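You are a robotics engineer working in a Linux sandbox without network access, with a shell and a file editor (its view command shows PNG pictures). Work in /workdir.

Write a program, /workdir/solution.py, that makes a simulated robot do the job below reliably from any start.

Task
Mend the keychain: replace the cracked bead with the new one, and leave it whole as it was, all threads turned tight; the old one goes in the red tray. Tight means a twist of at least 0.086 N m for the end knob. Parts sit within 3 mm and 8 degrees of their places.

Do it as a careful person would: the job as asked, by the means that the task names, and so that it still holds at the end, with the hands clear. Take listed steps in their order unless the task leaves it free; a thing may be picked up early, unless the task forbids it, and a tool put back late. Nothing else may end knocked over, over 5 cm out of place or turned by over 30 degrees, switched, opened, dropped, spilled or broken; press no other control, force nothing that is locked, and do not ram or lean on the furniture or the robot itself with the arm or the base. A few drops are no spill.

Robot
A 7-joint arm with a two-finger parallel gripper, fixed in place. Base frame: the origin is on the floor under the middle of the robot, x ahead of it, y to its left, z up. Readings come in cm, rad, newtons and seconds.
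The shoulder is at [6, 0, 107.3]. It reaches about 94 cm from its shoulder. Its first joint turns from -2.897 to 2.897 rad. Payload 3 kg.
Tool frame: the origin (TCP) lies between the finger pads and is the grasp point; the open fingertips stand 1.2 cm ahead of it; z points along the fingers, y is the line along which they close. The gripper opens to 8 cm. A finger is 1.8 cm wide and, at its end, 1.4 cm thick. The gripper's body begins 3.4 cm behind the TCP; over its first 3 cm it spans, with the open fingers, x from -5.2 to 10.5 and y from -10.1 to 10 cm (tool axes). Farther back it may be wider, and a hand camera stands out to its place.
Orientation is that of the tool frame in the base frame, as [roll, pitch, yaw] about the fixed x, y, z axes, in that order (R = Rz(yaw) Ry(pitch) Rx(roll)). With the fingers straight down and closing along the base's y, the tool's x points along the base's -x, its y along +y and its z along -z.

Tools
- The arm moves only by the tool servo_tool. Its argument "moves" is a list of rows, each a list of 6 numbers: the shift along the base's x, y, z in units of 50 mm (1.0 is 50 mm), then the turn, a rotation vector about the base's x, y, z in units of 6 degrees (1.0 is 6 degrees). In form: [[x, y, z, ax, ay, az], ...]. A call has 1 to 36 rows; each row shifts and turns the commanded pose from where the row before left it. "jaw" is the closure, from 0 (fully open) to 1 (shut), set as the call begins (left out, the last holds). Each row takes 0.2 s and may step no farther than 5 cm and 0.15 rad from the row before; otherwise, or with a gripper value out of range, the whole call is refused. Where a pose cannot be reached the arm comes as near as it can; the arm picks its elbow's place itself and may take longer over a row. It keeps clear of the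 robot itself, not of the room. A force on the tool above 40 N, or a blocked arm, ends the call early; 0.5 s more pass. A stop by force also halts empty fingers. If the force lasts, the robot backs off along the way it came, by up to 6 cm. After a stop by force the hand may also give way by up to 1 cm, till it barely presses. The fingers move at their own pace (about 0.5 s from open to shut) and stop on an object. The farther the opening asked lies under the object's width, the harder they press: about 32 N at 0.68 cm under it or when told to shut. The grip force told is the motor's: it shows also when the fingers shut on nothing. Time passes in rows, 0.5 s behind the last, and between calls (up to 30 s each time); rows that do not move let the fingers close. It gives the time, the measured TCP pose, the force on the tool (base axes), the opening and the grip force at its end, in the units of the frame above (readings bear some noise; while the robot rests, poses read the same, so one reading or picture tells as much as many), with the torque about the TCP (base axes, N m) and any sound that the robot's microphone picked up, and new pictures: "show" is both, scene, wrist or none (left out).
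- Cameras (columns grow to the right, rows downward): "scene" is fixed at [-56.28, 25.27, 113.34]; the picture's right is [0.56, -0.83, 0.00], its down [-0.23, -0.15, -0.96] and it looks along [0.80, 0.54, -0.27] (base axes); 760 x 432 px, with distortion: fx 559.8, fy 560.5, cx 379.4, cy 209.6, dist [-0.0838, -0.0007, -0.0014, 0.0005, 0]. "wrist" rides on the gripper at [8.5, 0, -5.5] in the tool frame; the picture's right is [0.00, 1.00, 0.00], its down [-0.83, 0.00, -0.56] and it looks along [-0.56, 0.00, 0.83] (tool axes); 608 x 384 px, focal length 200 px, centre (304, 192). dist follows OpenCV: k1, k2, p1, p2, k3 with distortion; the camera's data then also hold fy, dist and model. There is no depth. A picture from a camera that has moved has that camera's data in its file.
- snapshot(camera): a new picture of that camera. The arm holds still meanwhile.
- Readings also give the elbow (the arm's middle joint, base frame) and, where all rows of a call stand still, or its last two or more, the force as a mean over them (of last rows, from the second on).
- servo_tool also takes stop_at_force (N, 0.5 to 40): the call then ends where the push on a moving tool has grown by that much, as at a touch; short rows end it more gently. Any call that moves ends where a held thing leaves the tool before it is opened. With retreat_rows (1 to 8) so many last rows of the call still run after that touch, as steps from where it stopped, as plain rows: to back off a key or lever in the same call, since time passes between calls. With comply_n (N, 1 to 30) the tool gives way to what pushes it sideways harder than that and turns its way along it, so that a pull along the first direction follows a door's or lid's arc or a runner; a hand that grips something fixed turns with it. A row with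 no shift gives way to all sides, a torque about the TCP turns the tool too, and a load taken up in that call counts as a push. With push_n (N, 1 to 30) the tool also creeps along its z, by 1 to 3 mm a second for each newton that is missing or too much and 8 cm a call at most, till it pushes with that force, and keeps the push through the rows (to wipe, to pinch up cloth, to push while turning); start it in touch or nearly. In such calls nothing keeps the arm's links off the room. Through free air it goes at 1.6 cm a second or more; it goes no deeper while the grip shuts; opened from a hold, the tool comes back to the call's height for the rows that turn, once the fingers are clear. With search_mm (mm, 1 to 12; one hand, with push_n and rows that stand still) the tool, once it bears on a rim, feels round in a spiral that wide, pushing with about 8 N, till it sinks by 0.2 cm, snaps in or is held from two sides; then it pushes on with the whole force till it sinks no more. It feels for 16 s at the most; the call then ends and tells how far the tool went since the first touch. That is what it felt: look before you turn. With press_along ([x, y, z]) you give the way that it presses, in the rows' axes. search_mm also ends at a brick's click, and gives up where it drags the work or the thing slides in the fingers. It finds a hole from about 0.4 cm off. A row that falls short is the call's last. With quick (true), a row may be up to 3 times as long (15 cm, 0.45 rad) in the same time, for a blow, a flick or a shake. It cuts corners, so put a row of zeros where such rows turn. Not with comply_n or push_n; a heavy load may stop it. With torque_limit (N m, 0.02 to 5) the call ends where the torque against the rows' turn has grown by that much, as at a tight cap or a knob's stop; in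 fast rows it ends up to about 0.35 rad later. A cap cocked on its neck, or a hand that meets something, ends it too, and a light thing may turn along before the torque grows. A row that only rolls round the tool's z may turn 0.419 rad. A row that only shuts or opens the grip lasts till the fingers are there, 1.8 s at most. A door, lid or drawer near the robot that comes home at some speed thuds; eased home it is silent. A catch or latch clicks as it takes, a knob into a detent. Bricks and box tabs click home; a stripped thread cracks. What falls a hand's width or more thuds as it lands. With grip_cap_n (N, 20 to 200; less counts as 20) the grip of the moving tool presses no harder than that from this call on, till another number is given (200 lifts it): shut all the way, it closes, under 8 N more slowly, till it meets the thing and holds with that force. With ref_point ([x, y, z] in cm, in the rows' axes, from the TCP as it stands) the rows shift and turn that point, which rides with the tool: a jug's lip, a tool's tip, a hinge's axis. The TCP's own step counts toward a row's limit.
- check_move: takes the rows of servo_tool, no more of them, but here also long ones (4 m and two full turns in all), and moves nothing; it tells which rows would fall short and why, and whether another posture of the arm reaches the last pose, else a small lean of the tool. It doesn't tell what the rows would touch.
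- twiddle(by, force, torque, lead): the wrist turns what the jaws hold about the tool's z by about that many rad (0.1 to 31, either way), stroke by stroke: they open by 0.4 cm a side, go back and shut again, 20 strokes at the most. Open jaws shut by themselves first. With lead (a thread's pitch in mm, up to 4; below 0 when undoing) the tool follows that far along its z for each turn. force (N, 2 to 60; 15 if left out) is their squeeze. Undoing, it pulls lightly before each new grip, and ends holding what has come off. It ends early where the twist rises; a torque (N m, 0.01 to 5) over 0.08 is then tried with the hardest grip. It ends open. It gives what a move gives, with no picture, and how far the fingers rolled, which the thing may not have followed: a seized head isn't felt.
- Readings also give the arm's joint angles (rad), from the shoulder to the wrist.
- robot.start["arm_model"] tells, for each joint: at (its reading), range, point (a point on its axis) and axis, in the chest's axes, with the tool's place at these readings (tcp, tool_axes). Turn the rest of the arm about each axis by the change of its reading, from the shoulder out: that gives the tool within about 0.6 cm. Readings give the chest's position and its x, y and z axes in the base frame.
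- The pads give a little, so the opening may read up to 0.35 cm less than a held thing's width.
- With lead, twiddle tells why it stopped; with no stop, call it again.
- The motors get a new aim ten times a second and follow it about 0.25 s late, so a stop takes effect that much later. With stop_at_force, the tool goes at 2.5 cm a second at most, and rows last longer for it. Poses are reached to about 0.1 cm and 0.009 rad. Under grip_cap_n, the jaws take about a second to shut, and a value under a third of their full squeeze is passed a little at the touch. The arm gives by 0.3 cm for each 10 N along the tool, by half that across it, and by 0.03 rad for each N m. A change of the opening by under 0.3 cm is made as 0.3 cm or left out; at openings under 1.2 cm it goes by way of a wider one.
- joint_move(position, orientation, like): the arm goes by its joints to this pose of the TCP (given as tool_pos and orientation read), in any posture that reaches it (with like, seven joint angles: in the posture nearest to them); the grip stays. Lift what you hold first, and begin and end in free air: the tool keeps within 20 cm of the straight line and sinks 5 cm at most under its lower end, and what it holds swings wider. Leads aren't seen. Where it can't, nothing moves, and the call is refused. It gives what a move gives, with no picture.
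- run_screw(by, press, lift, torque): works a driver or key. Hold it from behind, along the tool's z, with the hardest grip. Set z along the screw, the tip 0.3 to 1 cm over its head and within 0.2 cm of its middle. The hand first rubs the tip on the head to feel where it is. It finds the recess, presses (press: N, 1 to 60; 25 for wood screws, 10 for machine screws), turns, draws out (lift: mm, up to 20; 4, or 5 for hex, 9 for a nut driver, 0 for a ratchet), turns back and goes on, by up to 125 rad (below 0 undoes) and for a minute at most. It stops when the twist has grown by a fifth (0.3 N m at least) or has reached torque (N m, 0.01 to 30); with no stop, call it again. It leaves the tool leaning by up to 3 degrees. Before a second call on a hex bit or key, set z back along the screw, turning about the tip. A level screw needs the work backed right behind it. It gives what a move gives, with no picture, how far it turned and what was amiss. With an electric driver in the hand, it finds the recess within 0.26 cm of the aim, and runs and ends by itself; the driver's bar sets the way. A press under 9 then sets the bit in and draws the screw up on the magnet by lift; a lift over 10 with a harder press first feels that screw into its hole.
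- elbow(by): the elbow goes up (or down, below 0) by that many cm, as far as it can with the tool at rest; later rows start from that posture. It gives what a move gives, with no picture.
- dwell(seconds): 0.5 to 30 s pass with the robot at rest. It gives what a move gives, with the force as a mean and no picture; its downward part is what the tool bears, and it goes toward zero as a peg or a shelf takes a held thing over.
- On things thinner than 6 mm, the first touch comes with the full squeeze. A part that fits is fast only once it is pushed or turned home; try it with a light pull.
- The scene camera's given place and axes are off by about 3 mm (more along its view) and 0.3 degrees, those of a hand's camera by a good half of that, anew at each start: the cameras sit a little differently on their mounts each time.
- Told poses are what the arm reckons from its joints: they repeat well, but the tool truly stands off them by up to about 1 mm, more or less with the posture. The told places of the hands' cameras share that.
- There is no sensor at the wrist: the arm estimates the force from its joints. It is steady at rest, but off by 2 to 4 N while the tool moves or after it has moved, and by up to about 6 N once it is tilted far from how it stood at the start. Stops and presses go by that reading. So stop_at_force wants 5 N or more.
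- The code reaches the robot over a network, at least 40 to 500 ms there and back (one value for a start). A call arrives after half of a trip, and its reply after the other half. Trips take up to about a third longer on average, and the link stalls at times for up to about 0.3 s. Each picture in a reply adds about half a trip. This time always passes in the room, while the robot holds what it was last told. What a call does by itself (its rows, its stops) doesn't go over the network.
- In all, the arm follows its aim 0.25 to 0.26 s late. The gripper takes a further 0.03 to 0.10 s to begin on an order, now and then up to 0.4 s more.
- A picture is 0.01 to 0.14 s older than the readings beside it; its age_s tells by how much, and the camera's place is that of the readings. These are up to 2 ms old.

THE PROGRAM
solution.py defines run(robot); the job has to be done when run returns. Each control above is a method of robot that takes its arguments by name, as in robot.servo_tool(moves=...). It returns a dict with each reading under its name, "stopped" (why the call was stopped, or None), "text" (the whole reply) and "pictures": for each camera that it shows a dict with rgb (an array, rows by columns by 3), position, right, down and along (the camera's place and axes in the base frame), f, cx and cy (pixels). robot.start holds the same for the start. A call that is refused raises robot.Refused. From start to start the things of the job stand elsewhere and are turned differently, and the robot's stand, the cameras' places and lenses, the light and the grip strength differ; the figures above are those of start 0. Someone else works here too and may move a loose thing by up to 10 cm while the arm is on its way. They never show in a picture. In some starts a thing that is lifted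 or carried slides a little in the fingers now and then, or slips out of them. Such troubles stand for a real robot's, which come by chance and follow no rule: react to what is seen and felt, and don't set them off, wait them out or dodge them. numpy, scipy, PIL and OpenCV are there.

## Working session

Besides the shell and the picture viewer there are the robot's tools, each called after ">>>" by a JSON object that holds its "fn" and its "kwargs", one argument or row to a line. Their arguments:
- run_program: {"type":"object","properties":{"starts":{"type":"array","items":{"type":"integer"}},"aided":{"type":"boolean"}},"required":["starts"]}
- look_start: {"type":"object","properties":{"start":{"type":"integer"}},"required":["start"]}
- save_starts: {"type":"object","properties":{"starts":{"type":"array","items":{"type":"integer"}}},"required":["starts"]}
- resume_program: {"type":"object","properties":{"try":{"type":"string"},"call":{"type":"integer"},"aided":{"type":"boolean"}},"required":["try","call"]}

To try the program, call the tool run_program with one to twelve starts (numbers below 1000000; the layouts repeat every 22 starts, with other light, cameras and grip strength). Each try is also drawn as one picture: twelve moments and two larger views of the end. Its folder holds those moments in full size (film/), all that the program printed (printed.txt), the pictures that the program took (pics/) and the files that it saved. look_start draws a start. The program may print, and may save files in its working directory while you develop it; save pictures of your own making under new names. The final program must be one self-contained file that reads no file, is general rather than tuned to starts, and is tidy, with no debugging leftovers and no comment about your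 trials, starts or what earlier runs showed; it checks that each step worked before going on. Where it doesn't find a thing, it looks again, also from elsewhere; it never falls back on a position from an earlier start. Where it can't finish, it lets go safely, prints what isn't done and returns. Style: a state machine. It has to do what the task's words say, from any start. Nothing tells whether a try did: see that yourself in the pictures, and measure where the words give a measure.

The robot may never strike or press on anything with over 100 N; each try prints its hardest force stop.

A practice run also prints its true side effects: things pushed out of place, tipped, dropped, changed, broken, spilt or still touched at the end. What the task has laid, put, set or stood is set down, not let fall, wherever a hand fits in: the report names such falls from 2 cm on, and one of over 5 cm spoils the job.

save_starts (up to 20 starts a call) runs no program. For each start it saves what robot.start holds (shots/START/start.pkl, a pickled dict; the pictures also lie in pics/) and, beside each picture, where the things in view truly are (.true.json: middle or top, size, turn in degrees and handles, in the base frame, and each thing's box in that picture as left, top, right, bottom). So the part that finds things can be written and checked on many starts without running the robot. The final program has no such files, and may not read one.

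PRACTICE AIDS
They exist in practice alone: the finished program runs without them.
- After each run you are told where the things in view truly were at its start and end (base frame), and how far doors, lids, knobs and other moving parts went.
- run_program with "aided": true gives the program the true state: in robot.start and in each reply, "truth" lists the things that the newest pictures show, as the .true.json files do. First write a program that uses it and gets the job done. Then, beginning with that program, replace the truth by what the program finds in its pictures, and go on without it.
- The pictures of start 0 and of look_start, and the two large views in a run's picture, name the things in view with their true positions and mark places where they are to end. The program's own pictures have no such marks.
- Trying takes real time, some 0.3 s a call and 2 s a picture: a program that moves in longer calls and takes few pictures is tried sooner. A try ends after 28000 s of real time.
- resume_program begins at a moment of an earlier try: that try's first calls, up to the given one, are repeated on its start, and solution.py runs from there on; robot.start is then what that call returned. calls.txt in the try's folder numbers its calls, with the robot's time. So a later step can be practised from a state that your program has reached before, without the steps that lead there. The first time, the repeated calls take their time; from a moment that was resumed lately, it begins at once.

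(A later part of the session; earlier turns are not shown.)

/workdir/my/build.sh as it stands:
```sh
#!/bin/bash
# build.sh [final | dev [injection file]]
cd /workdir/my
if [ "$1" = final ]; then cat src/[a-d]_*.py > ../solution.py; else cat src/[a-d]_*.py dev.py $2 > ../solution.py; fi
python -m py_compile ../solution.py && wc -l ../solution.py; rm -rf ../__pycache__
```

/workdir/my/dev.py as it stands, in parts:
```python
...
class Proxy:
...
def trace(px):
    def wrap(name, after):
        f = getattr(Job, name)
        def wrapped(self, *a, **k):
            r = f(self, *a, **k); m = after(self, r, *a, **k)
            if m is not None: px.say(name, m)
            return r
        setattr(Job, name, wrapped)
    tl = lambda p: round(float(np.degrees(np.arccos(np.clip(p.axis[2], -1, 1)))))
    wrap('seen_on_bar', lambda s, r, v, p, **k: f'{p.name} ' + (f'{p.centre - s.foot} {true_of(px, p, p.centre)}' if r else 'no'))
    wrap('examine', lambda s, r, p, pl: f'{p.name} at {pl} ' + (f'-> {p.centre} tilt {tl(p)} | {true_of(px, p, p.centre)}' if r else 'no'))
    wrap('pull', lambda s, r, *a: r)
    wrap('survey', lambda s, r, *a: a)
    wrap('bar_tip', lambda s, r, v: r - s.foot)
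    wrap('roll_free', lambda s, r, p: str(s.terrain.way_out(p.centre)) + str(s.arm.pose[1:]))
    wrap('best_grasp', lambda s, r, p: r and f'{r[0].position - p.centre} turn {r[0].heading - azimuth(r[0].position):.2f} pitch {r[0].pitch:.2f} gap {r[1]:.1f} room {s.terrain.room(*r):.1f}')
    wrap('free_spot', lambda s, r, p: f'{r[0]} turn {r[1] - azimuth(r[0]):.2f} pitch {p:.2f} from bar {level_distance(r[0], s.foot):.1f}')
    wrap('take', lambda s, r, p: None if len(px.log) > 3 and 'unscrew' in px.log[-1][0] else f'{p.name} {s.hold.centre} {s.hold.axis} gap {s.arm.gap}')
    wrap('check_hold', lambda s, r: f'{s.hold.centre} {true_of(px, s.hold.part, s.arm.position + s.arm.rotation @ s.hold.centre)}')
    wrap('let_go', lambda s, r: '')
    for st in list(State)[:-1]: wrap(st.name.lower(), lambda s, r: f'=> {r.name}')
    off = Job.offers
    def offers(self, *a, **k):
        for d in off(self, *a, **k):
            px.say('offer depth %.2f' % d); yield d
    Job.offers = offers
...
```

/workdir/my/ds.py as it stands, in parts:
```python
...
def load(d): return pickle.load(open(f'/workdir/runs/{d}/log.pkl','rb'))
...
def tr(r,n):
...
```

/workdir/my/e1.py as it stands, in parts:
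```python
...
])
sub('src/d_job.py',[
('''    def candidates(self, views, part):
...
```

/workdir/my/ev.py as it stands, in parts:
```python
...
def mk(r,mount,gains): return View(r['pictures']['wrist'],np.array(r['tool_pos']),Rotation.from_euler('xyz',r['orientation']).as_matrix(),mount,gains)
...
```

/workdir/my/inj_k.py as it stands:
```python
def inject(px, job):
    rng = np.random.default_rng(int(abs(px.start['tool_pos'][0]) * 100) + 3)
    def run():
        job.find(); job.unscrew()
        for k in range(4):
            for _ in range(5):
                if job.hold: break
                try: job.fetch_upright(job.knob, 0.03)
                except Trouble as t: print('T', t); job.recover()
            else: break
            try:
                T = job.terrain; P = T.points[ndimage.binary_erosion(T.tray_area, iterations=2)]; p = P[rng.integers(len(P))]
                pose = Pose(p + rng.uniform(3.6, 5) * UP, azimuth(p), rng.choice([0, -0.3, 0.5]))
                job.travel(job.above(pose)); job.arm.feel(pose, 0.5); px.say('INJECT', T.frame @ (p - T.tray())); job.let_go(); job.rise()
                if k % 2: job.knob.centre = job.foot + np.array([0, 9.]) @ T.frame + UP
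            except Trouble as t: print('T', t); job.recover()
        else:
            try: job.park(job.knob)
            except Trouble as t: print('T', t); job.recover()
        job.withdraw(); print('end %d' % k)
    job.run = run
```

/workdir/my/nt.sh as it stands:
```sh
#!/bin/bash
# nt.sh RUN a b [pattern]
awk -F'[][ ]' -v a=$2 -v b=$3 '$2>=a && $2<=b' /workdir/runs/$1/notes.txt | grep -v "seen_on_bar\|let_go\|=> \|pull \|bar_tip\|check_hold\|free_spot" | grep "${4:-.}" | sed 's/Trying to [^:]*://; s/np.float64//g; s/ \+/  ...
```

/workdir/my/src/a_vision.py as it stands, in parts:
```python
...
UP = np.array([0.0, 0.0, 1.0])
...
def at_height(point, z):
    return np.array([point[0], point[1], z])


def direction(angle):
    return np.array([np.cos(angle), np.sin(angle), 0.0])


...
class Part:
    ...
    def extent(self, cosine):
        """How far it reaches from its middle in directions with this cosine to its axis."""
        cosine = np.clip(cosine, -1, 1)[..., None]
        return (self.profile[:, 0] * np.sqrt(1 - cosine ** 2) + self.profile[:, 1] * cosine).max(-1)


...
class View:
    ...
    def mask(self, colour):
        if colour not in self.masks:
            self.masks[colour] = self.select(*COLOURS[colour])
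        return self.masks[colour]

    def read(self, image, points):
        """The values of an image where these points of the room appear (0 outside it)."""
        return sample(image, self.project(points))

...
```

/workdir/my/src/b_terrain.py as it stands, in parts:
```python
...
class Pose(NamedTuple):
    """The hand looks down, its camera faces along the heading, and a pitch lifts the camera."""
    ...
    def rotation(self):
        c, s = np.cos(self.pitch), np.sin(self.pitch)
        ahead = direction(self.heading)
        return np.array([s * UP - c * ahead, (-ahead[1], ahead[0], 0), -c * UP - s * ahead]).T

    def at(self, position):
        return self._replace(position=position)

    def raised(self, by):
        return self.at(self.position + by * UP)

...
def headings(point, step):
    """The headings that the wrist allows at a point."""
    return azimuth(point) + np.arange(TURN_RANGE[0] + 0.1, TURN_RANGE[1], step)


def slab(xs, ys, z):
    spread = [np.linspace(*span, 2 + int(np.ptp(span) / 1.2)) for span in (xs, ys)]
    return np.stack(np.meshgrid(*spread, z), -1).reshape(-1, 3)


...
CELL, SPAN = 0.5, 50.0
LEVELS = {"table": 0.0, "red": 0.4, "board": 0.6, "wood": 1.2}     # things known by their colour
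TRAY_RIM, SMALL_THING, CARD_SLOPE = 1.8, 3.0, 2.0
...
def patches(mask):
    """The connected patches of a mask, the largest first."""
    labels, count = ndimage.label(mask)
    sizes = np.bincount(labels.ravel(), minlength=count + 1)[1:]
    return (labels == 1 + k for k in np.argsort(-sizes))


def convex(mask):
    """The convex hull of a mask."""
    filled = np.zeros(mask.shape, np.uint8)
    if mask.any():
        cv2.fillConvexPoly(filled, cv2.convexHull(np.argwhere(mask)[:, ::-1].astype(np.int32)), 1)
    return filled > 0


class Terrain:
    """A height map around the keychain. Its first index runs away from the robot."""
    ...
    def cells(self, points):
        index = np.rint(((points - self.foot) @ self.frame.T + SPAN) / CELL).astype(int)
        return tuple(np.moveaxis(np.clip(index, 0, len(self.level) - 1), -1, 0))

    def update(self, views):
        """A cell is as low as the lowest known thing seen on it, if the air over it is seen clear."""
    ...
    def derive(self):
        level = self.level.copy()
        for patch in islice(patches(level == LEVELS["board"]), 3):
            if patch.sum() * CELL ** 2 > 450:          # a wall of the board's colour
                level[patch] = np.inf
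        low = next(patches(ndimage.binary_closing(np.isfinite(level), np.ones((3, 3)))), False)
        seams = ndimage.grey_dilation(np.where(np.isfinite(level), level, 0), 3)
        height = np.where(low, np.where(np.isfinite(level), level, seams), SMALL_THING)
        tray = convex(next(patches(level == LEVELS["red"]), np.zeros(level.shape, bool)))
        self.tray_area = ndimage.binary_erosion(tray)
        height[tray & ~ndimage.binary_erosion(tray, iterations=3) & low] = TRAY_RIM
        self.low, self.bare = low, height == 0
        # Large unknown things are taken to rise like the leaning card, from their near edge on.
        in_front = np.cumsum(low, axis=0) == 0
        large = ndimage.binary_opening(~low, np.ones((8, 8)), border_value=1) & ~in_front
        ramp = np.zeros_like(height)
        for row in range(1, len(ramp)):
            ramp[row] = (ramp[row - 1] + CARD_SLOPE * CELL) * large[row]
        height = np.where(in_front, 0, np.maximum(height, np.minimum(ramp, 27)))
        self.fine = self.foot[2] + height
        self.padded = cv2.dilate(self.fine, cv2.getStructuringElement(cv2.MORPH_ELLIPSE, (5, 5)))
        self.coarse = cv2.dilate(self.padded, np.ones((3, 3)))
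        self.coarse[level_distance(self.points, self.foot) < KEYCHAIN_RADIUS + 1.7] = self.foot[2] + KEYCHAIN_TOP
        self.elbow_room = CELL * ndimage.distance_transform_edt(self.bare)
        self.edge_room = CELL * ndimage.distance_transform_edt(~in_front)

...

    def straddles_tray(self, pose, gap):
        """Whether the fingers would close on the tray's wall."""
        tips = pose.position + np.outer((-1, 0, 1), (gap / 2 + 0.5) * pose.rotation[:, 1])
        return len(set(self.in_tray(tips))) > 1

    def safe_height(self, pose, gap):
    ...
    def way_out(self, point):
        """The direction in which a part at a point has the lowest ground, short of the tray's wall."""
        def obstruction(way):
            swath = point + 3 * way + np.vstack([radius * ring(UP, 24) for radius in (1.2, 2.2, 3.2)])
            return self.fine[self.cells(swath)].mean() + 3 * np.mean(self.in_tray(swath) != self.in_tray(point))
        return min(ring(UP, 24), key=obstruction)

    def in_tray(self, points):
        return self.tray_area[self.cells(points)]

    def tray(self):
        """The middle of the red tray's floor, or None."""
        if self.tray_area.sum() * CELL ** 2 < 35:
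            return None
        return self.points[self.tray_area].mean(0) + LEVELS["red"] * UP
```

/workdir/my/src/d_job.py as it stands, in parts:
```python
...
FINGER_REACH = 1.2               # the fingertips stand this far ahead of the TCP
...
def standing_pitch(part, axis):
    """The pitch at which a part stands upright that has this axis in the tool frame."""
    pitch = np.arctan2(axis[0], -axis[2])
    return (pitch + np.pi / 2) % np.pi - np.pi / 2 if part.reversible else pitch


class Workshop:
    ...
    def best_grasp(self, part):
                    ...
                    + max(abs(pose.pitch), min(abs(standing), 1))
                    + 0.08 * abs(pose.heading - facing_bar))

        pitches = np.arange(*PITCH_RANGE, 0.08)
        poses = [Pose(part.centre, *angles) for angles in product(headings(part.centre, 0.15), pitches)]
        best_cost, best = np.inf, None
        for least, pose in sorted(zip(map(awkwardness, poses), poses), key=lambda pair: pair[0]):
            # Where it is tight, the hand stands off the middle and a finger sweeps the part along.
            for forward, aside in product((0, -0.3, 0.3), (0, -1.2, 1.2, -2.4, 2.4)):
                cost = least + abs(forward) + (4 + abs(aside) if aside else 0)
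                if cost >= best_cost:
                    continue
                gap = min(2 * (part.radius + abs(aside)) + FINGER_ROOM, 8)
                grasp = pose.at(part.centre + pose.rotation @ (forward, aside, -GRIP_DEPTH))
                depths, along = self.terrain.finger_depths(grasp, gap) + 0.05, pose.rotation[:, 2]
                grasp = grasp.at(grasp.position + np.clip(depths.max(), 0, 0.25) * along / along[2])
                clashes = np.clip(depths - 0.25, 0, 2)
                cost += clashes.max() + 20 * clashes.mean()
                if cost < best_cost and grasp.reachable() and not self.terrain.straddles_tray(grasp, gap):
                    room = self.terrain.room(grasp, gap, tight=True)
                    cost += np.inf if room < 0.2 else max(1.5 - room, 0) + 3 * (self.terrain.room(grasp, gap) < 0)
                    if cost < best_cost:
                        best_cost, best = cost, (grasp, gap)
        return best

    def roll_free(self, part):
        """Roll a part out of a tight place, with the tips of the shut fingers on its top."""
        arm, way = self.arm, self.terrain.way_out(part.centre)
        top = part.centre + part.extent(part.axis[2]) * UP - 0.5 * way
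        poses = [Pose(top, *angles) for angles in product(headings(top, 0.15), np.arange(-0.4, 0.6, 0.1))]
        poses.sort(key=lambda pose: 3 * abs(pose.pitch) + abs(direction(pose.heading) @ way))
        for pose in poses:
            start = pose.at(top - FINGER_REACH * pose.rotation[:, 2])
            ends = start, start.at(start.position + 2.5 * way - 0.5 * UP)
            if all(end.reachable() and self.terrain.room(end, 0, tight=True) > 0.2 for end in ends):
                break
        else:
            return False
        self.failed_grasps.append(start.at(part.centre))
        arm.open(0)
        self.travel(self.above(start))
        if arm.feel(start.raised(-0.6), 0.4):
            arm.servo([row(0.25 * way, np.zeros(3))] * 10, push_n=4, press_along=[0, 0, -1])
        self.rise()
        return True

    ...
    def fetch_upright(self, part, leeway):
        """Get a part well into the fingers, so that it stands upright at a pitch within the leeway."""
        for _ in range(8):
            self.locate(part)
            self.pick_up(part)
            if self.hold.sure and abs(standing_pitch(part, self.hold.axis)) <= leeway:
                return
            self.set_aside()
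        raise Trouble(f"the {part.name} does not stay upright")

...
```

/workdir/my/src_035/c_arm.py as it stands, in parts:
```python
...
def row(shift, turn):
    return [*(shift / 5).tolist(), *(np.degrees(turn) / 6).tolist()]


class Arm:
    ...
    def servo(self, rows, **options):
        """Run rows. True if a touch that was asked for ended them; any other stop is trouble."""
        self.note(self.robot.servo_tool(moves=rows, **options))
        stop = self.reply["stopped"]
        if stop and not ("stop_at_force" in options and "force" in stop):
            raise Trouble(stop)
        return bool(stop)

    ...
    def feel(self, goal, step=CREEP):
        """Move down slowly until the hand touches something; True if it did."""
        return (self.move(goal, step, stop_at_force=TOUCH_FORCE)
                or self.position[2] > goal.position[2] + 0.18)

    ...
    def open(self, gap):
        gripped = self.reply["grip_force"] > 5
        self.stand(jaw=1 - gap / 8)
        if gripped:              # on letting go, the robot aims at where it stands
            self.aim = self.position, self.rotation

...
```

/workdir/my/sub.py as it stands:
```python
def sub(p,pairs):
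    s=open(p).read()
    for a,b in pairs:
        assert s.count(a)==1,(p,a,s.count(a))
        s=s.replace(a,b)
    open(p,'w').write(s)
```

```bash
cd /workdir/my; python - <<'E'
from sub import sub
sub('src/b_terrain.py',[
('''def convex(mask):
    """The convex hull of a mask."""
    filled = np.zeros(mask.shape, np.uint8)
    if mask.any():
        cv2.fillConvexPoly(filled, cv2.convexHull(np.argwhere(mask)[:, ::-1].astype(np.int32)), 1)
    return filled > 0


''',''),
('''        tray = convex(next(patches(level == LEVELS["red"]), np.zeros(level.shape, bool)))
        self.tray_area = ndimage.binary_erosion(tray)
        height[tray & ~ndimage.binary_erosion(tray, iterations=3) & low] = TRAY_RIM
''','''        red = next((self.points[patch] for patch in patches(level == LEVELS["red"])), np.zeros((1, 3)))
        self.tray_box = cv2.minAreaRect(red[:, :2].astype(np.float32))
        height[(np.abs(self.tray_inset(self.points)) < CELL) & low] = TRAY_RIM
'''),
('''    def straddles_tray(self, pose, gap):
        """Whether the fingers would close on the tray's wall."""
        tips = pose.position + np.outer((-1, 0, 1), (gap / 2 + 0.5) * pose.rotation[:, 1])
        return len(set(self.in_tray(tips))) > 1
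''','''    def meets_tray(self, pose, gap):
        """Whether the fingers would land or close on the tray's wall."""
        tips = slab((-0.9, 0.9), (-gap / 2 - 1.5, gap / 2 + 1.5), (1.2, 0))
        insets = self.tray_inset(pose.position + tips @ pose.rotation.T)
        return insets.max() > -0.25 and insets.min() < 0.5
'''),
('''    def in_tray(self, points):
        return self.tray_area[self.cells(points)]

    def tray(self):
        """The middle of the red tray's floor, or None."""
        if self.tray_area.sum() * CELL ** 2 < 35:
            return None
        return self.points[self.tray_area].mean(0) + LEVELS["red"] * UP
''','''    def tray_inset(self, points):
        """How far points lie within the outer edge of the red tray."""
        middle, size, angle = self.tray_box
        sides = np.array([direction(np.radians(angle + turn)) for turn in (0, 90)])
        return (np.array(size) / 2 - np.abs((points - (*middle, 0)) @ sides.T)).min(-1)

    def in_tray(self, points):
        return self.tray_inset(points) > 0.3

    def tray(self):
        """The middle of the red tray's floor, or None."""
        middle, size, _ = self.tray_box
        return at_height(middle, self.foot[2] + LEVELS["red"]) if 6 < min(size) <= max(size) < 15 else None
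'''),
])
sub('src/d_job.py',[
('''            for forward, aside in product((0, -0.3, 0.3), (0, -1.2, 1.2, -2.4, 2.4)):''',
 '''            for forward, aside in product((0, -0.3, 0.3, -0.6, 0.6), (0, -1.2, 1.2, -2.4, 2.4)):'''),
('self.terrain.straddles_tray(grasp, gap)','self.terrain.meets_tray(grasp, gap)'),
('''        """Roll a part out of a tight place, with the tips of the shut fingers on its top."""
        arm, way = self.arm, self.terrain.way_out(part.centre)
        top = part.centre + part.extent(part.axis[2]) * UP - 0.5 * way
        poses = [Pose(top, *angles) for angles in product(headings(top, 0.15), np.arange(-0.4, 0.6, 0.1))]
        poses.sort(key=lambda pose: 3 * abs(pose.pitch) + abs(direction(pose.heading) @ way))
        for pose in poses:
            start = pose.at(top - FINGER_REACH * pose.rotation[:, 2])
            ends = start, start.at(start.position + 2.5 * way - 0.5 * UP)
''','''        """Work a part out of a tight place with the shut fingers; False if they cannot get at it.

        In the tray they sweep it along just over the rim; elsewhere they press on it and roll it.
        """
        arm, way = self.arm, self.terrain.way_out(part.centre)
        if self.terrain.in_tray(part.centre):
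            tips = at_height(part.centre, self.foot[2] + TRAY_RIM + 0.15) - 2.6 * way
            stroke, sink, press = 3.0 * way, 0.0, {}
        else:
            tips = part.centre + part.extent(part.axis[2]) * UP - 0.5 * way
            stroke, sink, press = 2.5 * way, 0.6, {"push_n": 4, "press_along": [0, 0, -1]}
        poses = [Pose(tips, *angles) for angles in product(headings(tips, 0.15), np.arange(-0.4, 0.6, 0.1))]
        poses.sort(key=lambda pose: 3 * abs(pose.pitch) + abs(direction(pose.heading) @ way))
        for pose in poses:
            start = pose.at(tips - FINGER_REACH * pose.rotation[:, 2])
            ends = start, start.at(start.position + stroke - sink * UP)
'''),
('''        if arm.feel(start.raised(-0.6), 0.4):
            arm.servo([row(0.25 * way, np.zeros(3))] * 10, push_n=4, press_along=[0, 0, -1])
''','''        if arm.feel(start.raised(-sink), 0.4) or not press:
            arm.servo([row(stroke / 10, np.zeros(3))] * 10, **press)
'''),
('''            if self.hold.sure and abs(standing_pitch(part, self.hold.axis)) <= leeway:
''','''            _, centre, axis, sure = self.hold
            if sure and abs(standing_pitch(part, axis)) <= leeway and abs(centre[0]) <= 0.15 + leeway:
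'''),
])
E
grep -n "tray_area\|convex" src/*.py inj*.py
cat > t42.py <<'E'
from ev import *
it=[];E=[]
for f in sorted(glob.glob('/tmp/tray_*.pkl')):
    d,foot,m,g,G=pickle.load(open(f,'rb')); T=None; o=[]
    for n,c in enumerate(G):
        V=[mk(r,m,g) for i,t,r,k in c]
        if c[0][3]=='views_from_above': T=Terrain(foot,V[-1])
        T.update(V)
        t=[tr(r,'scrap tray') for i,_,r,k in c if tr(r,'scrap tray')]
        if not t: continue
        t=t[-1]; ax=direction(np.radians(t['yaw'])); F=np.array([ax,np.cross(UP,ax)])
        e=T.tray_inset(t['centre']+np.array([[5.5,3],[5.5,-3],[-5.5,3],[-5.5,-3],[4,4.5],[-4,4.5],[4,-4.5],[-4,-4.5]])@F); o.append(e); E.append(e)
    print(d,np.min(o,1),np.max(o,1))
print(np.mean(E),np.std(E))
E
python t42.py; grep -h "take end knob\|take new\|take pink" ../runs/032*/notes.txt ../runs/033*/notes.txt | sed 's/.*take //; s/\[ */[/' | awk '{x=$3; sub(/\[/,"",x); if (x>0.15||x<-0.15) print}' | head -30
```

```text
src/a_vision.py:87:    """A convex solid of revolution, with the pose in which it was last seen."""
src/a_vision.py:217:    """Evenly spread pixels on the outline of a convex body, and their outward normals."""
src/a_vision.py:218:    hull = cv2.convexHull(view.project(points).astype(np.float32))[:, 0].astype(float)
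inj_k.py:12:                T = job.terrain; P = T.points[ndimage.binary_erosion(T.tray_area, iterations=2)]; p = P[rng.integers(len(P))]
inj_tight.py:10:                P = T.points[ndimage.binary_erosion(T.tray_area, iterations=2)]; d = direction(azimuth(job.foot) + np.pi / 4 + np.pi / 2 * rng.integers(4)); p = P[np.argmax(P @ d)]; z = 3.6
033_start57 [-0.33 -0.26 -0.53 -0.17 -0.2  -0.22 -0.27 -0.18 -0.3 ] [0.03 0.04 0.55 0.08 0.1  0.03 0.22 0.05 0.02]
035_start50 [-0.2  -0.67 -0.67 -0.2  -0.2  -0.17 -0.17 -0.17 -0.17] [0.02 0.5  0.5  0.09 0.09 0.   0.   0.   0.  ]
036_start33 [-0.5  -0.51 -0.51 -0.46 -0.35 -0.53 -0.53 -0.54] [ 0.01  0.01  0.01 -0.03  0.23  0.21  0.21  0.59]
036_start45 [-0.59 -0.53 -0.27 -0.32 -0.55 -0.65 -0.6  -0.75 -0.49] [ 0.11  0.21  0.1   0.33  0.55  0.02  0.11 -0.07  0.  ]
036_start58 [-0.53 -0.32 -0.32 -0.42 -0.38 -0.41 -0.45 -0.61 -0.42] [ 0.03  0.05  0.05  0.05  0.38  0.08 -0.05 -0.21 -0.08]
-0.1431734718956437 0.22221076274856194
pink bead [-0.07 -0.    0.42] [ 0.  0. -1.] gap 1.85
new bead [-0.05 -0.    0.37] [ 0.  0. -1.] gap 2.49
pink bead [-0.02 -0.    0.48] [ 0.01  0.   -1.  ] gap 1.89
end knob [-0.09 -0.    0.45] [ 0.  0. -1.] gap 1.9
pink bead [-0.03 -0.    0.43] [ 0. -0. -1.] gap 1.82
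new bead [-0.03 -0.    0.41] [-0. -0. -1.] gap 2.41
pink bead [-0.07 -0.    0.4 ] [ 0.  0. -1.] gap 1.86
pink bead [-0.01  0.    0.42] [-0. -0. -1.] gap 1.84
new bead [-0.07  0.    0.35] [ 0. -0. -1.] gap 2.4
new bead [0.23 0.   0.36] [ 0. -0. -1.] gap 2.48
end knob [-0.01  0.    0.4 ] [ 0.  0. -1.] gap 1.86
new bead [-0.08  0.    0.47] [ 0. -0. -1.] gap 2.48
pink bead [-0.01 -0.    0.36] [ 0.  0. -1.] gap 1.93
pink bead [-0.04  0.    0.41] [ 0. -0. -1.] gap 1.87
new bead [-0.04  0.    0.49] [ 0. -0. -1.] gap 2.38
pink bead [-0.04 -0.    0.4 ] [ 0. -0. -1.] gap 1.91
end knob [-0.14  0.    0.72] [-0.46  0.   -0.89] gap 1.87
end knob [-0.08  0.    0.46] [ 0.  0. -1.] gap 1.91
pink bead [-0.04 -0.    0.44] [-0. -0. -1.] gap 1.82
new bead [-0.    0.    0.39] [-0.  0. -1.] gap 2.43
new bead [-0.1   0.    0.43] [-0.95  0.09  0.31] gap 2.53
new bead [-0.14  0.    0.44] [-0.95  0.09  0.31] gap 2.53
new bead [-0.01  0.    0.32] [-0.31  0.   -0.95] gap 2.43
pink bead [-0.01 -0.    0.38] [-0.    0.01 -1.  ] gap 1.9
pink bead [-0.07  0.    0.45] [-0.16  0.   -0.99] gap 1.88
end knob [-0.03  0.    0.68] [-0.46  0.   -0.89] gap 1.86
end knob [-0.03  0.    0.72] [-0.46 -0.   -0.89] gap 1.86
end knob [-0.1   0.    0.61] [ 0.92  0.02 -0.39] gap 1.94
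end knob [-0.05 -0.    0.49] [-0.97 -0.03 -0.24] gap 1.94
new bead [-0.04  0.    0.48] [-0.08 -0.   -1.  ] gap 2.45
```

```bash
cd /workdir/my; python - <<'E'
from sub import sub
sub('src/b_terrain.py',[
('''        return (np.array(size) / 2 - np.abs((points - (*middle, 0)) @ sides.T)).min(-1)''',
 '''        return (np.array(size) / 2 + CELL / 4 - np.abs((points - (*middle, 0)) @ sides.T)).min(-1)'''),])
E
sed -i 's/T.points\[ndimage.binary_erosion(T.tray_area, iterations=2)\]/T.points[T.tray_inset(T.points) > 1.4]/' inj_k.py inj_tight.py
sed -i 's/for _ in range(5):/for _ in range(8):/' inj_k.py
python - <<'E'
s=open('/workdir/my/dev.py').read()
s=s.replace("wrap('survey', lambda s, r, *a: a)","wrap('survey', lambda s, r, *a: f'{a} tray {np.array(s.terrain.tray_box[1])}')")
open('/workdir/my/dev.py','w').write(s)
E
./build.sh dev inj_k.py
```

```text
1586 ../solution.py
```

>>> {"fn": "run_program", "kwargs": {
  "starts": [45,58,33],
  "aided": true
}}

```text
start 45: the program ran to its end; ended at 1165 s after 500 calls; force stops 0; side effects: none; picture: runs/037_start45/film.png
truly, at the start (base frame, cm): small bead middle [2.0, 66.5, 79.5], turned 0.0 degrees; small bead middle [2.0, 66.5, 81.2], turned 0.0 degrees; spacer bead middle [2.0, 66.5, 82.5], turned 0.0 degrees; new bead middle [-11.9, 63.2, 75.7], turned 33.0 degrees; small bead middle [2.0, 66.5, 86.0], turned 0.0 degrees; end knob middle [2.0, 66.5, 87.8], turned 0.0 degrees; cracked bead middle [2.0, 66.5, 84.1], turned 0.0 degrees; red tray top [21.0, 65.5, 74.4], turned 0.0 degrees
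truly, at the end (base frame, cm): small bead middle [2.0, 66.5, 79.5], turned 3.0 degrees; small bead middle [2.0, 66.5, 81.2], turned 3.0 degrees; spacer bead middle [2.0, 66.5, 82.5], turned 3.0 degrees; new bead middle [-11.9, 63.2, 75.7], turned 33.0 degrees; small bead middle [2.0, 66.5, 86.0], turned 4.0 degrees; end knob middle [19.9, 65.3, 75.4], turned 48.0 degrees; cracked bead middle [2.0, 66.5, 84.1], turned 3.0 degrees; red tray top [23.0, 67.3, 74.4], turned -1.0 degrees; keychain bar middle [2.0, 66.5, 81.3], turned 3.0 degrees; large bead middle [-14.8, 67.8, 75.7], turned 33.0 degrees; bead peg board middle [-20.1, 61.1, 74.7], turned 33.0 degrees; scrap tray middle [23.0, 67.3, 74.9], turned -1.0 degrees
7 troubles; end 3

start 58: the program ran to its end; ended at 656 s after 353 calls; force stops 0; side effects: none; picture: runs/037_start58/film.png
truly, at the start (base frame, cm): small bead middle [7.0, 71.5, 79.5], turned 0.0 degrees; small bead middle [7.0, 71.5, 81.2], turned 0.0 degrees; spacer bead middle [7.0, 71.5, 82.5], turned 0.0 degrees; new bead middle [-5.6, 59.2, 75.7], turned 4.0 degrees; small bead middle [7.0, 71.5, 86.0], turned 0.0 degrees; end knob middle [7.0, 71.5, 87.8], turned 0.0 degrees; cracked bead middle [7.0, 71.5, 84.1], turned 0.0 degrees; red tray top [26.0, 70.5, 74.4], turned 0.0 degrees; large bead middle [-5.9, 64.6, 75.7], turned 4.0 degrees; bead peg board middle [-13.9, 61.4, 74.7], turned 4.0 degrees; keychain bar middle [7.0, 71.5, 81.3], turned 0.0 degrees
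truly, at the end (base frame, cm): small bead middle [7.1, 71.5, 79.5], turned 2.0 degrees; small bead middle [7.1, 71.5, 81.2], turned 2.0 degrees; spacer bead middle [7.1, 71.5, 82.5], turned 2.0 degrees; new bead middle [-5.6, 59.2, 75.7], turned 4.0 degrees; small bead middle [7.1, 71.5, 86.0], turned 2.0 degrees; end knob middle [37.0, 72.1, 74.9], turned -100.0 degrees; cracked bead middle [7.1, 71.5, 84.1], turned 2.0 degrees; red tray top [26.2, 70.6, 74.4], turned 0.0 degrees; keychain bar middle [7.1, 71.5, 81.3], turned 3.0 degrees; large bead middle [-5.9, 64.6, 75.7], turned 4.0 degrees; bead peg board middle [-13.9, 61.4, 74.7], turned 4.0 degrees; scrap tray middle [26.2, 70.6, 74.9], turned 0.0 degrees; leaflet middle [14.3, 92.0, 87.3], turned 2.0 degrees
3 troubles; end 3

start 33: the program ran to its end; ended at 902 s after 475 calls; force stops 0; side effects: none; picture: runs/037_start33/film.png
truly, at the start (base frame, cm): small bead middle [48.4, 45.6, 79.5], turned -45.0 degrees; small bead middle [48.4, 45.6, 81.2], turned -45.0 degrees; spacer bead middle [48.4, 45.6, 82.5], turned -45.0 degrees; new bead middle [38.7, 57.8, 75.7], turned -22.0 degrees; small bead middle [48.4, 45.6, 86.0], turned -45.0 degrees; end knob middle [48.4, 45.6, 87.8], turned -45.0 degrees; cracked bead middle [48.4, 45.6, 84.1], turned -45.0 degrees; red tray top [44.6, 37.7, 74.4], turned -41.0 degrees
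truly, at the end (base frame, cm): small bead middle [48.4, 45.6, 79.5], turned -42.0 degrees; small bead middle [48.4, 45.6, 81.2], turned -42.0 degrees; spacer bead middle [48.4, 45.6, 82.5], turned -42.0 degrees; new bead middle [38.7, 57.8, 75.7], turned -22.0 degrees; small bead middle [48.4, 45.7, 86.0], turned -42.0 degrees; end knob middle [46.4, 41.3, 75.3], turned 176.0 degrees; cracked bead middle [48.4, 45.6, 84.1], turned -42.0 degrees; red tray top [45.0, 38.2, 74.4], turned -45.0 degrees; keychain bar middle [48.4, 45.6, 81.3], turned -42.0 degrees; scrap tray middle [45.0, 38.2, 74.9], turned -45.0 degrees; large bead middle [40.8, 62.8, 75.7], turned -22.0 degrees; bead peg board middle [32.2, 63.4, 74.7], turned -22.0 degrees
9 troubles; end 3
```

```bash
cd /workdir/my; for r in 45 58 33; do echo == $r; ./nt.sh 037_start$r 100 999 . 120 | grep -v "BG"; done
```

```text
== 45
[112 217] INJECT [-1.75 1.75]
[124 244] end knob at [19.26 63.53 77.35] -> [19.31 63.56 75.31] tilt 0 | err [-0.09 0.06 0.01] tilt 0 yaw -174.0
[129 258] take end knob [ 0.01 -0. 0.39] [ 0. -0. -1.] gap 1.95
[130 260] ! fetch_upright/pick_up/rise/move stopped in row 4: the held thing left the tool; the commanded pose is [] 
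[130 260] >> T stopped in row 4: the held thing left the tool; the commanded pose is now the measured one
[143 288] end knob at [19.2 63.54 79.22] -> [19.36 63.68 76.68] tilt 0 | err [0.06 0.28 1.38] tilt 0 yaw -171.0
[146 294] >> T the end knob has moved
[157 318] end knob at [19.36 63.68 76.68] -> [19.29 63.38 75.34] tilt 0 | err [-0.01 -0.02 0.04] tilt 0 yaw -171.0
[163 338] roll_free [0.71 0.71 0. ]((2.385592653589793), (0.0))
[163 338] >> T the end knob had to be rolled out of a tight place first
[182 376] survey (False,) tray [10.5 8.5]
[199 423] end knob at [21.79 66.45 74.38] -> [20.2 64.45 75.34] tilt 0 | err [-0. -0.05 0.04] tilt 0 yaw -170.0
[206 443] take end knob [-0.45 0. 0.37] [ 0. -0. -1.] gap 1.91
[225 485] end knob at [12.45 59.16 74.92] -> [12.49 59.18 74.91] tilt 0 | err [-0.01 -0.02 0.01] tilt 0 yaw 135.0
[231 501] take end knob [ 0.08 -0. 0.34] [ 0. 0. -1.] gap 1.91
[234 510] INJECT [2.75 2.25]
[246 541] end knob at [-6.99 65.97 74.98] no
[262 577] survey (False,) tray [10.5 8.5]
[272 603] end knob at [19.21 63.54 74.98] -> [18.89 63.06 75.45] tilt 0 | err [-0.01 -0.04 0.05] tilt 90 yaw 13.0
[277 621] roll_free [0.5 0.87 0. ]((2.6845958388975424), (-0.002000002536541374))
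[277 621] >> T the end knob had to be rolled out of a tight place first
[296 659] survey (False,) tray [ 8.61 10.71]
[316 711] end knob at [22.26 67.22 74.38] -> [20.42 65.36 75.43] tilt 0 | err [ 0.02 -0.04 0.03] tilt 90 yaw 6.0
[323 730] take end knob [-0.29 0. 0.43] [ 0. 0.01 -1. ] gap 2.07
[341 771] end knob at [12.43 60.14 75.01] -> [12.41 60.2 74.98] tilt 90 | err [ 0.01 -0. -0.02] tilt 90 yaw -40.0
[348 791] take end knob [0.04 0. 0.57] [ 0.89 -0.04 -0.46] gap 1.95
[366 831] end knob at [17.56 57.43 75.12] -> [17.4 57.09 74.91] tilt 0 | err [-0. -0.01 0.01] tilt 0 yaw 4.0
[372 849] take end knob [-0.16 0. 0.35] [ 0. 0. -1.] gap 1.87
[375 856] INJECT [2.5 2.25]
[387 884] end knob at [19.99 69.73 77.99] -> [19.57 69.86 76.04] tilt 74 | err [-0.43 0.06 0.74] tilt 0 yaw -100.0
[392 900] roll_free [ 0.5 -0.87 0. ]((3.602591024208407), (-0.004000000331858678))
[392 900] >> T the end knob had to be rolled out of a tight place first
[403 924] end knob at [19.57 69.86 76.04] -> [20.48 69.09 75.32] tilt 0 | err [-0.02 0.09 0.02] tilt 0 yaw -100.0
[408 937] >> T the fingers met something beside the end knob
[421 967] end knob at [20.48 69.09 75.32] -> [20.43 69.1 75.33] tilt 0 | err [-0.07 0. 0.03] tilt 0 yaw -100.0
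[426 981] take end knob [-0.75 0. 0.47] [ 0. -0. -1.] gap 1.87
[445 1025] end knob at [13.55 75.25 74.9 ] -> [13.53 75.29 74.95] tilt 0 | err [ 0.03 -0.01 0.05] tilt 0 yaw -126.0
[451 1040] take end knob [-0.09 -0. 0.48] [ 0. 0. -1.] gap 1.91
[454 1047] INJECT [-0. 3.]
[465 1076] end knob at [-6.99 65.97 74.98] no
[481 1112] survey (False,) tray [10. 9.]
[490 1136] end knob at [18.21 63.48 76.18] -> [18.44 63.78 75.42] tilt 0 | err [0.04 0.08 0.02] tilt 90 yaw 48.0
[495 1155] roll_free [0.71 0.71 0. ]((2.4036124318074346), (-0.0030000651954115165))
[495 1155] >> T the end knob had to be rolled out of a tight place first
[500 1164] >> end 3
== 58
[112 172] >> T the arm fell short of its aim
[132 208] end knob at [15.94 63.42 74.85] -> [15.92 63.49 74.9 ] tilt 0 | err [ 0.02 -0.01 -0. ] tilt 0 yaw -147.0
[137 219] take end knob [0.03 0. 0.45] [-0. -0. -1.] gap 1.87
[139 225] >> T the arm fell short of its aim
[160 263] end knob at [20.81 61.29 74.91] -> [20.82 61.36 74.88] tilt 0 | err [ 0.02 0.06 -0.02] tilt 0 yaw 137.0
[166 274] take end knob [ 0.01 -0. 0.39] [ 0. 0. -1.] gap 1.87
[169 281] INJECT [1.25 3.5 ]
[190 322] end knob at [22.49 71.91 77.57] -> [23.75 73.65 76.64] tilt 0 | err [0.15 0.05 1.24] tilt 90 yaw -13.0
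[196 337] roll_free [ 0.26 -0.97 0. ]((0.6985926535897932), (1.0842035475510055e-19))
[196 337] >> T the end knob had to be rolled out of a tight place first
[216 375] end knob at [23.75 73.65 76.64] -> [24.15 70.83 76.43] tilt 0 | err [-0.25 -0.17 1.03] tilt 90 yaw -11.0
[221 388] take end knob [0.09 0. 0.42] [ 0. 0. -1.] gap 1.68
[238 420] end knob at [15.92 63.41 76.05] -> [16.25 63.36 74.96] tilt 90 | err [-0.05 0.06 -0.04] tilt 90 yaw -7.0
[246 440] take end knob [-0.11 0. 0.39] [ 1. -0.09 -0. ] gap 1.91
[265 482] end knob at [21.97 61.42 75.15] -> [21.97 61.4 75.11] tilt 45 | err [-0.03 0. 0.01] tilt 46 yaw 151.0
[271 494] take end knob [-0.04 0. 0.36] [-0.38 0.01 -0.93] gap 1.95
[288 526] end knob at [15.92 63.38 75.12] -> [15.95 63.38 74.89] tilt 0 | err [-0.05 -0.02 -0.01] tilt 0 yaw 155.0
[294 542] take end knob [ 0.03 -0. 0.4 ] [ 0. -0. -1.] gap 1.91
[297 549] INJECT [0.25 0.75]
[308 571] end knob at [-1.98 71.63 74.93] no
[325 600] survey (False,) tray [ 8. 10.5]
[335 623] end knob at [27.56 74.21 75.53] -> [27.06 73.86 75.41] tilt 0 | err [-0.04 0.06 0.11] tilt 180 yaw -101.0
[340 634] take end knob [-0.54 0. 0.49] [-0. 0. -1.] gap 1.91
[353 656] >> end 3
== 33
[112 176] INJECT [ 0.75 -0.75]
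[132 219] end knob at [45.81 37.78 79.04] -> [43.01 36.45 75.42] tilt 0 | err [ 0.01 -0.05 0.12] tilt 180 yaw 82.0
[139 236] take end knob [-0.07 -0. 0.38] [ 0. -0. -1.] gap 1.94
[157 266] end knob at [52.47 30.91 75. ] -> [52.48 30.92 74.9 ] tilt 180 | err [-0.02 0.02 -0. ] tilt 180 yaw 72.0
[163 279] take end knob [-0.01 0. 0.7 ] [0.46 0. 0.89] gap 1.9
[181 315] end knob at [58.17 31.19 75.04] -> [58.93 30.68 74.97] tilt 90 | err [ 0.03 0.08 -0.03] tilt 90 yaw -54.0
[186 328] take end knob [-0.15 0. 0.69] [ 0.89 -0.02 -0.46] gap 1.93
[205 366] end knob at [61.84 26.32 75.01] -> [62.11 26.49 74.92] tilt 0 | err [ 0.01 -0.01 0.02] tilt 0 yaw -131.0
[211 376] take end knob [-0.08 -0. 0.4 ] [ 0. -0. -1.] gap 1.93
[214 383] INJECT [1. 1.25]
[226 407] end knob at [41.8 51.77 74.99] no
[243 435] survey (False,) tray [ 8.5 10. ]
[251 455] end knob at [48.39 36.1 76.19] -> [48.64 36.06 75.47] tilt 0 | err [-0.06 -0.04 0.07] tilt 90 yaw 129.0
[257 474] roll_free [-0.97 0.26 0. ]((1.368599838923097), (0.002000012907194811))
[257 474] >> T the end knob had to be rolled out of a tight place first
[278 516] end knob at [48.64 36.06 75.47] -> [46.09 36.88 75.33] tilt 0 | err [-0.01 -0.02 -0.07] tilt 90 yaw 123.0
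[284 530] take end knob [-0.06 0. 0.4 ] [-0. 0. -1.] gap 1.73
[302 563] end knob at [53.18 31.62 74.94] -> [53.14 31.87 74.98] tilt 90 | err [ 0.04 0.07 -0.02] tilt 90 yaw 108.0
[307 577] take end knob [ 0.02 -0. 0.6 ] [ 0.89 -0.07 -0.46] gap 1.99
[326 616] end knob at [56.78 28.27 75.08] -> [57.07 28.54 74.92] tilt 0 | err [-0.03 0.04 0.02] tilt 0 yaw -125.0
[331 624] take end knob [ 0.07 -0. 0.43] [ 0. 0.01 -1. ] gap 1.93
[334 631] INJECT [-0.25 1.5 ]
[353 664] end knob at [43.09 38.38 77.38] -> [45.28 40.97 76.62] tilt 0 | err [-0.02 -0.03 1.32] tilt 180 yaw 139.0
[360 678] >> T the fingers missed the end knob
[373 703] end knob at [45.28 40.97 76.62] -> [46.32 41.41 75.45] tilt 58 | err [-0.08 0.11 0.15] tilt 166 yaw 176.0
[373 703] roll_free [-0.71 -0.71 0. ]((2.59858546825649), (-0.0020000129071948117))
[373 703] >> T there is no room for the hand at the end knob
[385 728] end knob at [46.32 41.41 75.45] -> [46.43 41.4 75.48] tilt 0 | err [0.03 0.1 0.18] tilt 166 yaw 176.0
[385 728] roll_free [-0.71 -0.71 0. ]((-0.552589468282044), (0.0020000025365413733))
[385 728] >> T there is no room for the hand at the end knob
[396 748] end knob at [46.43 41.4 75.48] -> [46.4 41.4 75.51] tilt 0 | err [-0. 0.1 0.21] tilt 166 yaw 176.0
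[396 748] roll_free [-0.71 -0.71 0. ]((1.8970633152709864), (-0.30000035806066394))
[396 748] >> T there is no room for the hand at the end knob
[409 773] end knob at [46.4 41.4 75.51] no
[425 799] survey (False,) tray [ 8.5 10.5]
[433 818] end knob at [46.43 41.33 76.19] -> [46.45 41.35 75.33] tilt 90 | err [0.05 0.05 0.03] tilt 166 yaw 176.0
[433 818] roll_free [-0.71 -0.71 0. ]((2.595115909605982), (-0.30400036223616694))
[433 818] >> T there is no room for the hand at the end knob
[446 844] end knob at [46.45 41.35 75.33] -> [46.41 41.41 75.45] tilt 0 | err [0.01 0.11 0.15] tilt 166 yaw 176.0
[446 844] roll_free [-0.71 -0.71 0. ]((-0.5495894682820439), (0.0020000025365413737))
[446 844] >> T there is no room for the hand at the end knob
[457 864] end knob at [46.41 41.41 75.45] -> [46.41 41.4 75.5 ] tilt 0 | err [0.01 0.1 0.2 ] tilt 166 yaw 176.0
[457 864] roll_free [-0.71 -0.71 0. ]((1.897713032691197), (-0.3000000234229378))
[457 864] >> T there is no room for the hand at the end knob
[470 890] end knob at [46.41 41.4 75.5 ] -> [46.41 41.36 75.35] tilt 90 | err [0.01 0.06 0.05] tilt 166 yaw 176.0
[470 890] roll_free [-0.71 -0.71 0. ]((-0.5516038390061342), (0.0020000312780983956))
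[470 890] >> T there is no room for the hand at the end knob
[475 902] >> end 3
```

```bash
cd /workdir/my; ./build.sh final; python -m pyflakes ../solution.py 2>&1 | head; awk 'length>105 {print FILENAME": "FNR": "length}' src/*.py; python - <<'E'
import re,ast
s=open('/workdir/solution.py').read(); t=ast.parse(s)
names=set()
for n in ast.walk(t):
    if isinstance(n,(ast.FunctionDef,ast.ClassDef)): names.add(n.name)
    if isinstance(n,ast.Name) and isinstance(n.ctx,ast.Store): names.add(n.id)
    if isinstance(n,ast.Attribute) and isinstance(n.ctx,ast.Store): names.add(n.attr)
    if isinstance(n,ast.alias): names.add(n.asname or n.name)
print([n for n in names if len(re.findall(r'\b'+n+r'\b',s))<2])
E
```

```text
1496 ../solution.py
python3.13: No module named pyflakes
src/a_vision.py: 301: 109
src/b_terrain.py: 123: 108
src/b_terrain.py: 161: 113
src/b_terrain.py: 221: 112
src/b_terrain.py: 236: 107
src/c_arm.py: 137: 106
src/d_job.py: 14: 107
src/d_job.py: 122: 108
src/d_job.py: 123: 111
src/d_job.py: 186: 106
src/d_job.py: 201: 106
src/d_job.py: 217: 111
src/d_job.py: 248: 113
src/d_job.py: 281: 114
src/d_job.py: 298: 108
src/d_job.py: 331: 111
src/d_job.py: 395: 110
src/d_job.py: 402: 115
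src/d_job.py: 432: 107
src/d_job.py: 536: 107
src/d_job.py: 584: 106
src/d_job.py: 599: 107
['thread_pink', 'thread_new', 'inspect', 'park_knob', 'park_pink', 'scrap', 'screw_on']
```

```bash
cd /workdir/my; for f in src/*.py; do awk -v f=$f 'length>102 {print f":"FNR": "$0}' $f; done
```

```text
src/a_vision.py:213: FINEST = 16                      # pixels per cm; in closer views, reflections at an edge count for more
src/a_vision.py:301:     core, rim, around = (view.read(view.mask(part.telling_colour), places[:, None] + share * circles).mean(1)
src/b_terrain.py:75:     one = np.array([(x, gap / 2 + share * thickness, z) for x in (-0.9, 0, 0.9) for share in (0, 0.5, 1)
src/b_terrain.py:123:             heights = (0, TRAY_RIM) if colour == "red" else (height,)      # the tray's walls hide the table
src/b_terrain.py:147:         red = next((self.points[patch] for patch in patches(level == LEVELS["red"])), np.zeros((1, 3)))
src/b_terrain.py:161:         self.coarse[level_distance(self.points, self.foot) < KEYCHAIN_RADIUS + 1.7] = self.foot[2] + KEYCHAIN_TOP
src/b_terrain.py:197:                             (abs(goal.heading - start.heading) + abs(goal.pitch - start.pitch)) / 0.13))
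src/b_terrain.py:218:         """The direction in which a part at a point has the lowest ground, short of the tray's wall."""
src/b_terrain.py:221:             return self.fine[self.cells(swath)].mean() + 3 * np.mean(self.in_tray(swath) != self.in_tray(point))
src/b_terrain.py:236:         return at_height(middle, self.foot[2] + LEVELS["red"]) if 6 < min(size) <= max(size) < 15 else None
src/c_arm.py:72:         return self.follow([start.toward(goal, k / count) for k in range(1, count + 1)], step, **options)
src/c_arm.py:137:             self.note(self.robot.joint_move(position=front.position.tolist(), orientation=angles.tolist(),
src/d_job.py:14: SOUND, DAMAGED = 0.02, 0.045     # a bead with a share of marks beyond these is surely the one or the other
src/d_job.py:122:         found = fit_part(views, part, likeliest(views, part, grid(seat, (2.5, 2.5, slack), 0.25)), reach=10)
src/d_job.py:123:         seen = max((fit_part(views, part, centre, unit(centre - pivot)) for centre in (in_line, found.centre)),
src/d_job.py:132:         """How much of a part shows in its own colour: in the tray, the knob's sides mirror the red."""
src/d_job.py:158:             if (pose.reachable() and (sight @ pose.rotation)[2] > 0.6 and (sight @ pose.rotation)[0] < 0
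src/d_job.py:186:             if seen.score > 0.3 * self.clarity(part, place) and 0.6 < seen.centre[2] - self.foot[2] < 3.2:
src/d_job.py:187:                 few, many = np.percentile(damaged_shares(views, part, seen.centre, seen.axis), (35, 65))
src/d_job.py:201:         if part.centre is not None and not self.near_bar(part) and len(self.failures_at(part.centre)) < 3:
src/d_job.py:217:             if any(self.examine(part, place) for place in places + [self.terrain.tray()] if place is not None):
src/d_job.py:248:         way = [at_height(self.foot, arm.position[2] + 0.3), self.foot + HOVER * UP, beside.position + HOVER * UP]
src/d_job.py:253:         """The grasp (pose, opening) that has room and from which the part can best be stood upright."""
src/d_job.py:260:             return (2 * abs(standing - np.clip(standing, *PITCH_RANGE)) + 4 * abs(axis[1]) + 1.5 * failed
src/d_job.py:265:         poses = [Pose(part.centre, *angles) for angles in product(headings(part.centre, 0.15), pitches)]
src/d_job.py:281:                     cost += np.inf if room < 0.2 else max(1.5 - room, 0) + 3 * (self.terrain.room(grasp, gap) < 0)
src/d_job.py:298:         poses = [Pose(tips, *angles) for angles in product(headings(tips, 0.15), np.arange(-0.4, 0.6, 0.1))]
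src/d_job.py:331:         if self.terrain.in_sight(view.eye, part.centre) and seen.score < 0.2 * self.clarity(part, part.centre):
src/d_job.py:342:         """Get a part well into the fingers, so that it stands upright at a pitch within the leeway."""
src/d_job.py:392:         """A roomy place on the table near the hand and off the way to the bar, and a heading for it."""
src/d_job.py:395:         wishes = ((6, terrain.elbow_room, 4.5), (1.5, terrain.edge_room, 14), (3, np.hypot(ahead, aside), 12),
src/d_job.py:401:             for heading in sorted(headings(ground, 0.3), key=lambda h: abs(h - self.arm.pose.heading)):
src/d_job.py:402:                 poses = [Pose(ground + 1.5 * UP, heading + turn, p) for turn in (0, -0.2, 0.2) for p in {pitch, 0}]
src/d_job.py:423:         """Lower the held part on the bar's tip, a little to another side each time; yields how deep."""
src/d_job.py:430:         for forward, left in ((0, 0), (0.15, 0), (-0.15, 0), (0, 0.15), (0, -0.15), (0.3, 0), (-0.3, 0)):
src/d_job.py:432:             over = self.holding_at(entrance + forward * ahead + left * np.cross(UP, ahead), heading, pitch)
src/d_job.py:536:             return np.array([max((fit_part([view], part, part.centre + lift * UP, spread=(0.02, 0.02, 0.5))
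src/d_job.py:578:             if not self.near_bar(part) and not self.terrain.in_tray(part.centre) and part.axis[2] > 0.95:
src/d_job.py:584:         if not self.hold and self.near_bar(self.knob) and self.seen_on_bar(self.look_at_bar(), self.knob):
src/d_job.py:599:         if self.terrain.in_tray(bead.centre) and (self.scrapped or len(self.failures_at(bead.centre)) > 2):
src/d_job.py:620:         poses.sort(key=lambda p: abs(p.pitch - upright) + 0.05 * abs(p.heading - self.arm.pose.heading))
src/d_job.py:634:         seen = find_rod(views, self.rod, pivot, grid(tip, (span, span, 0), 0.05), self.foot[2] + lowest)
```

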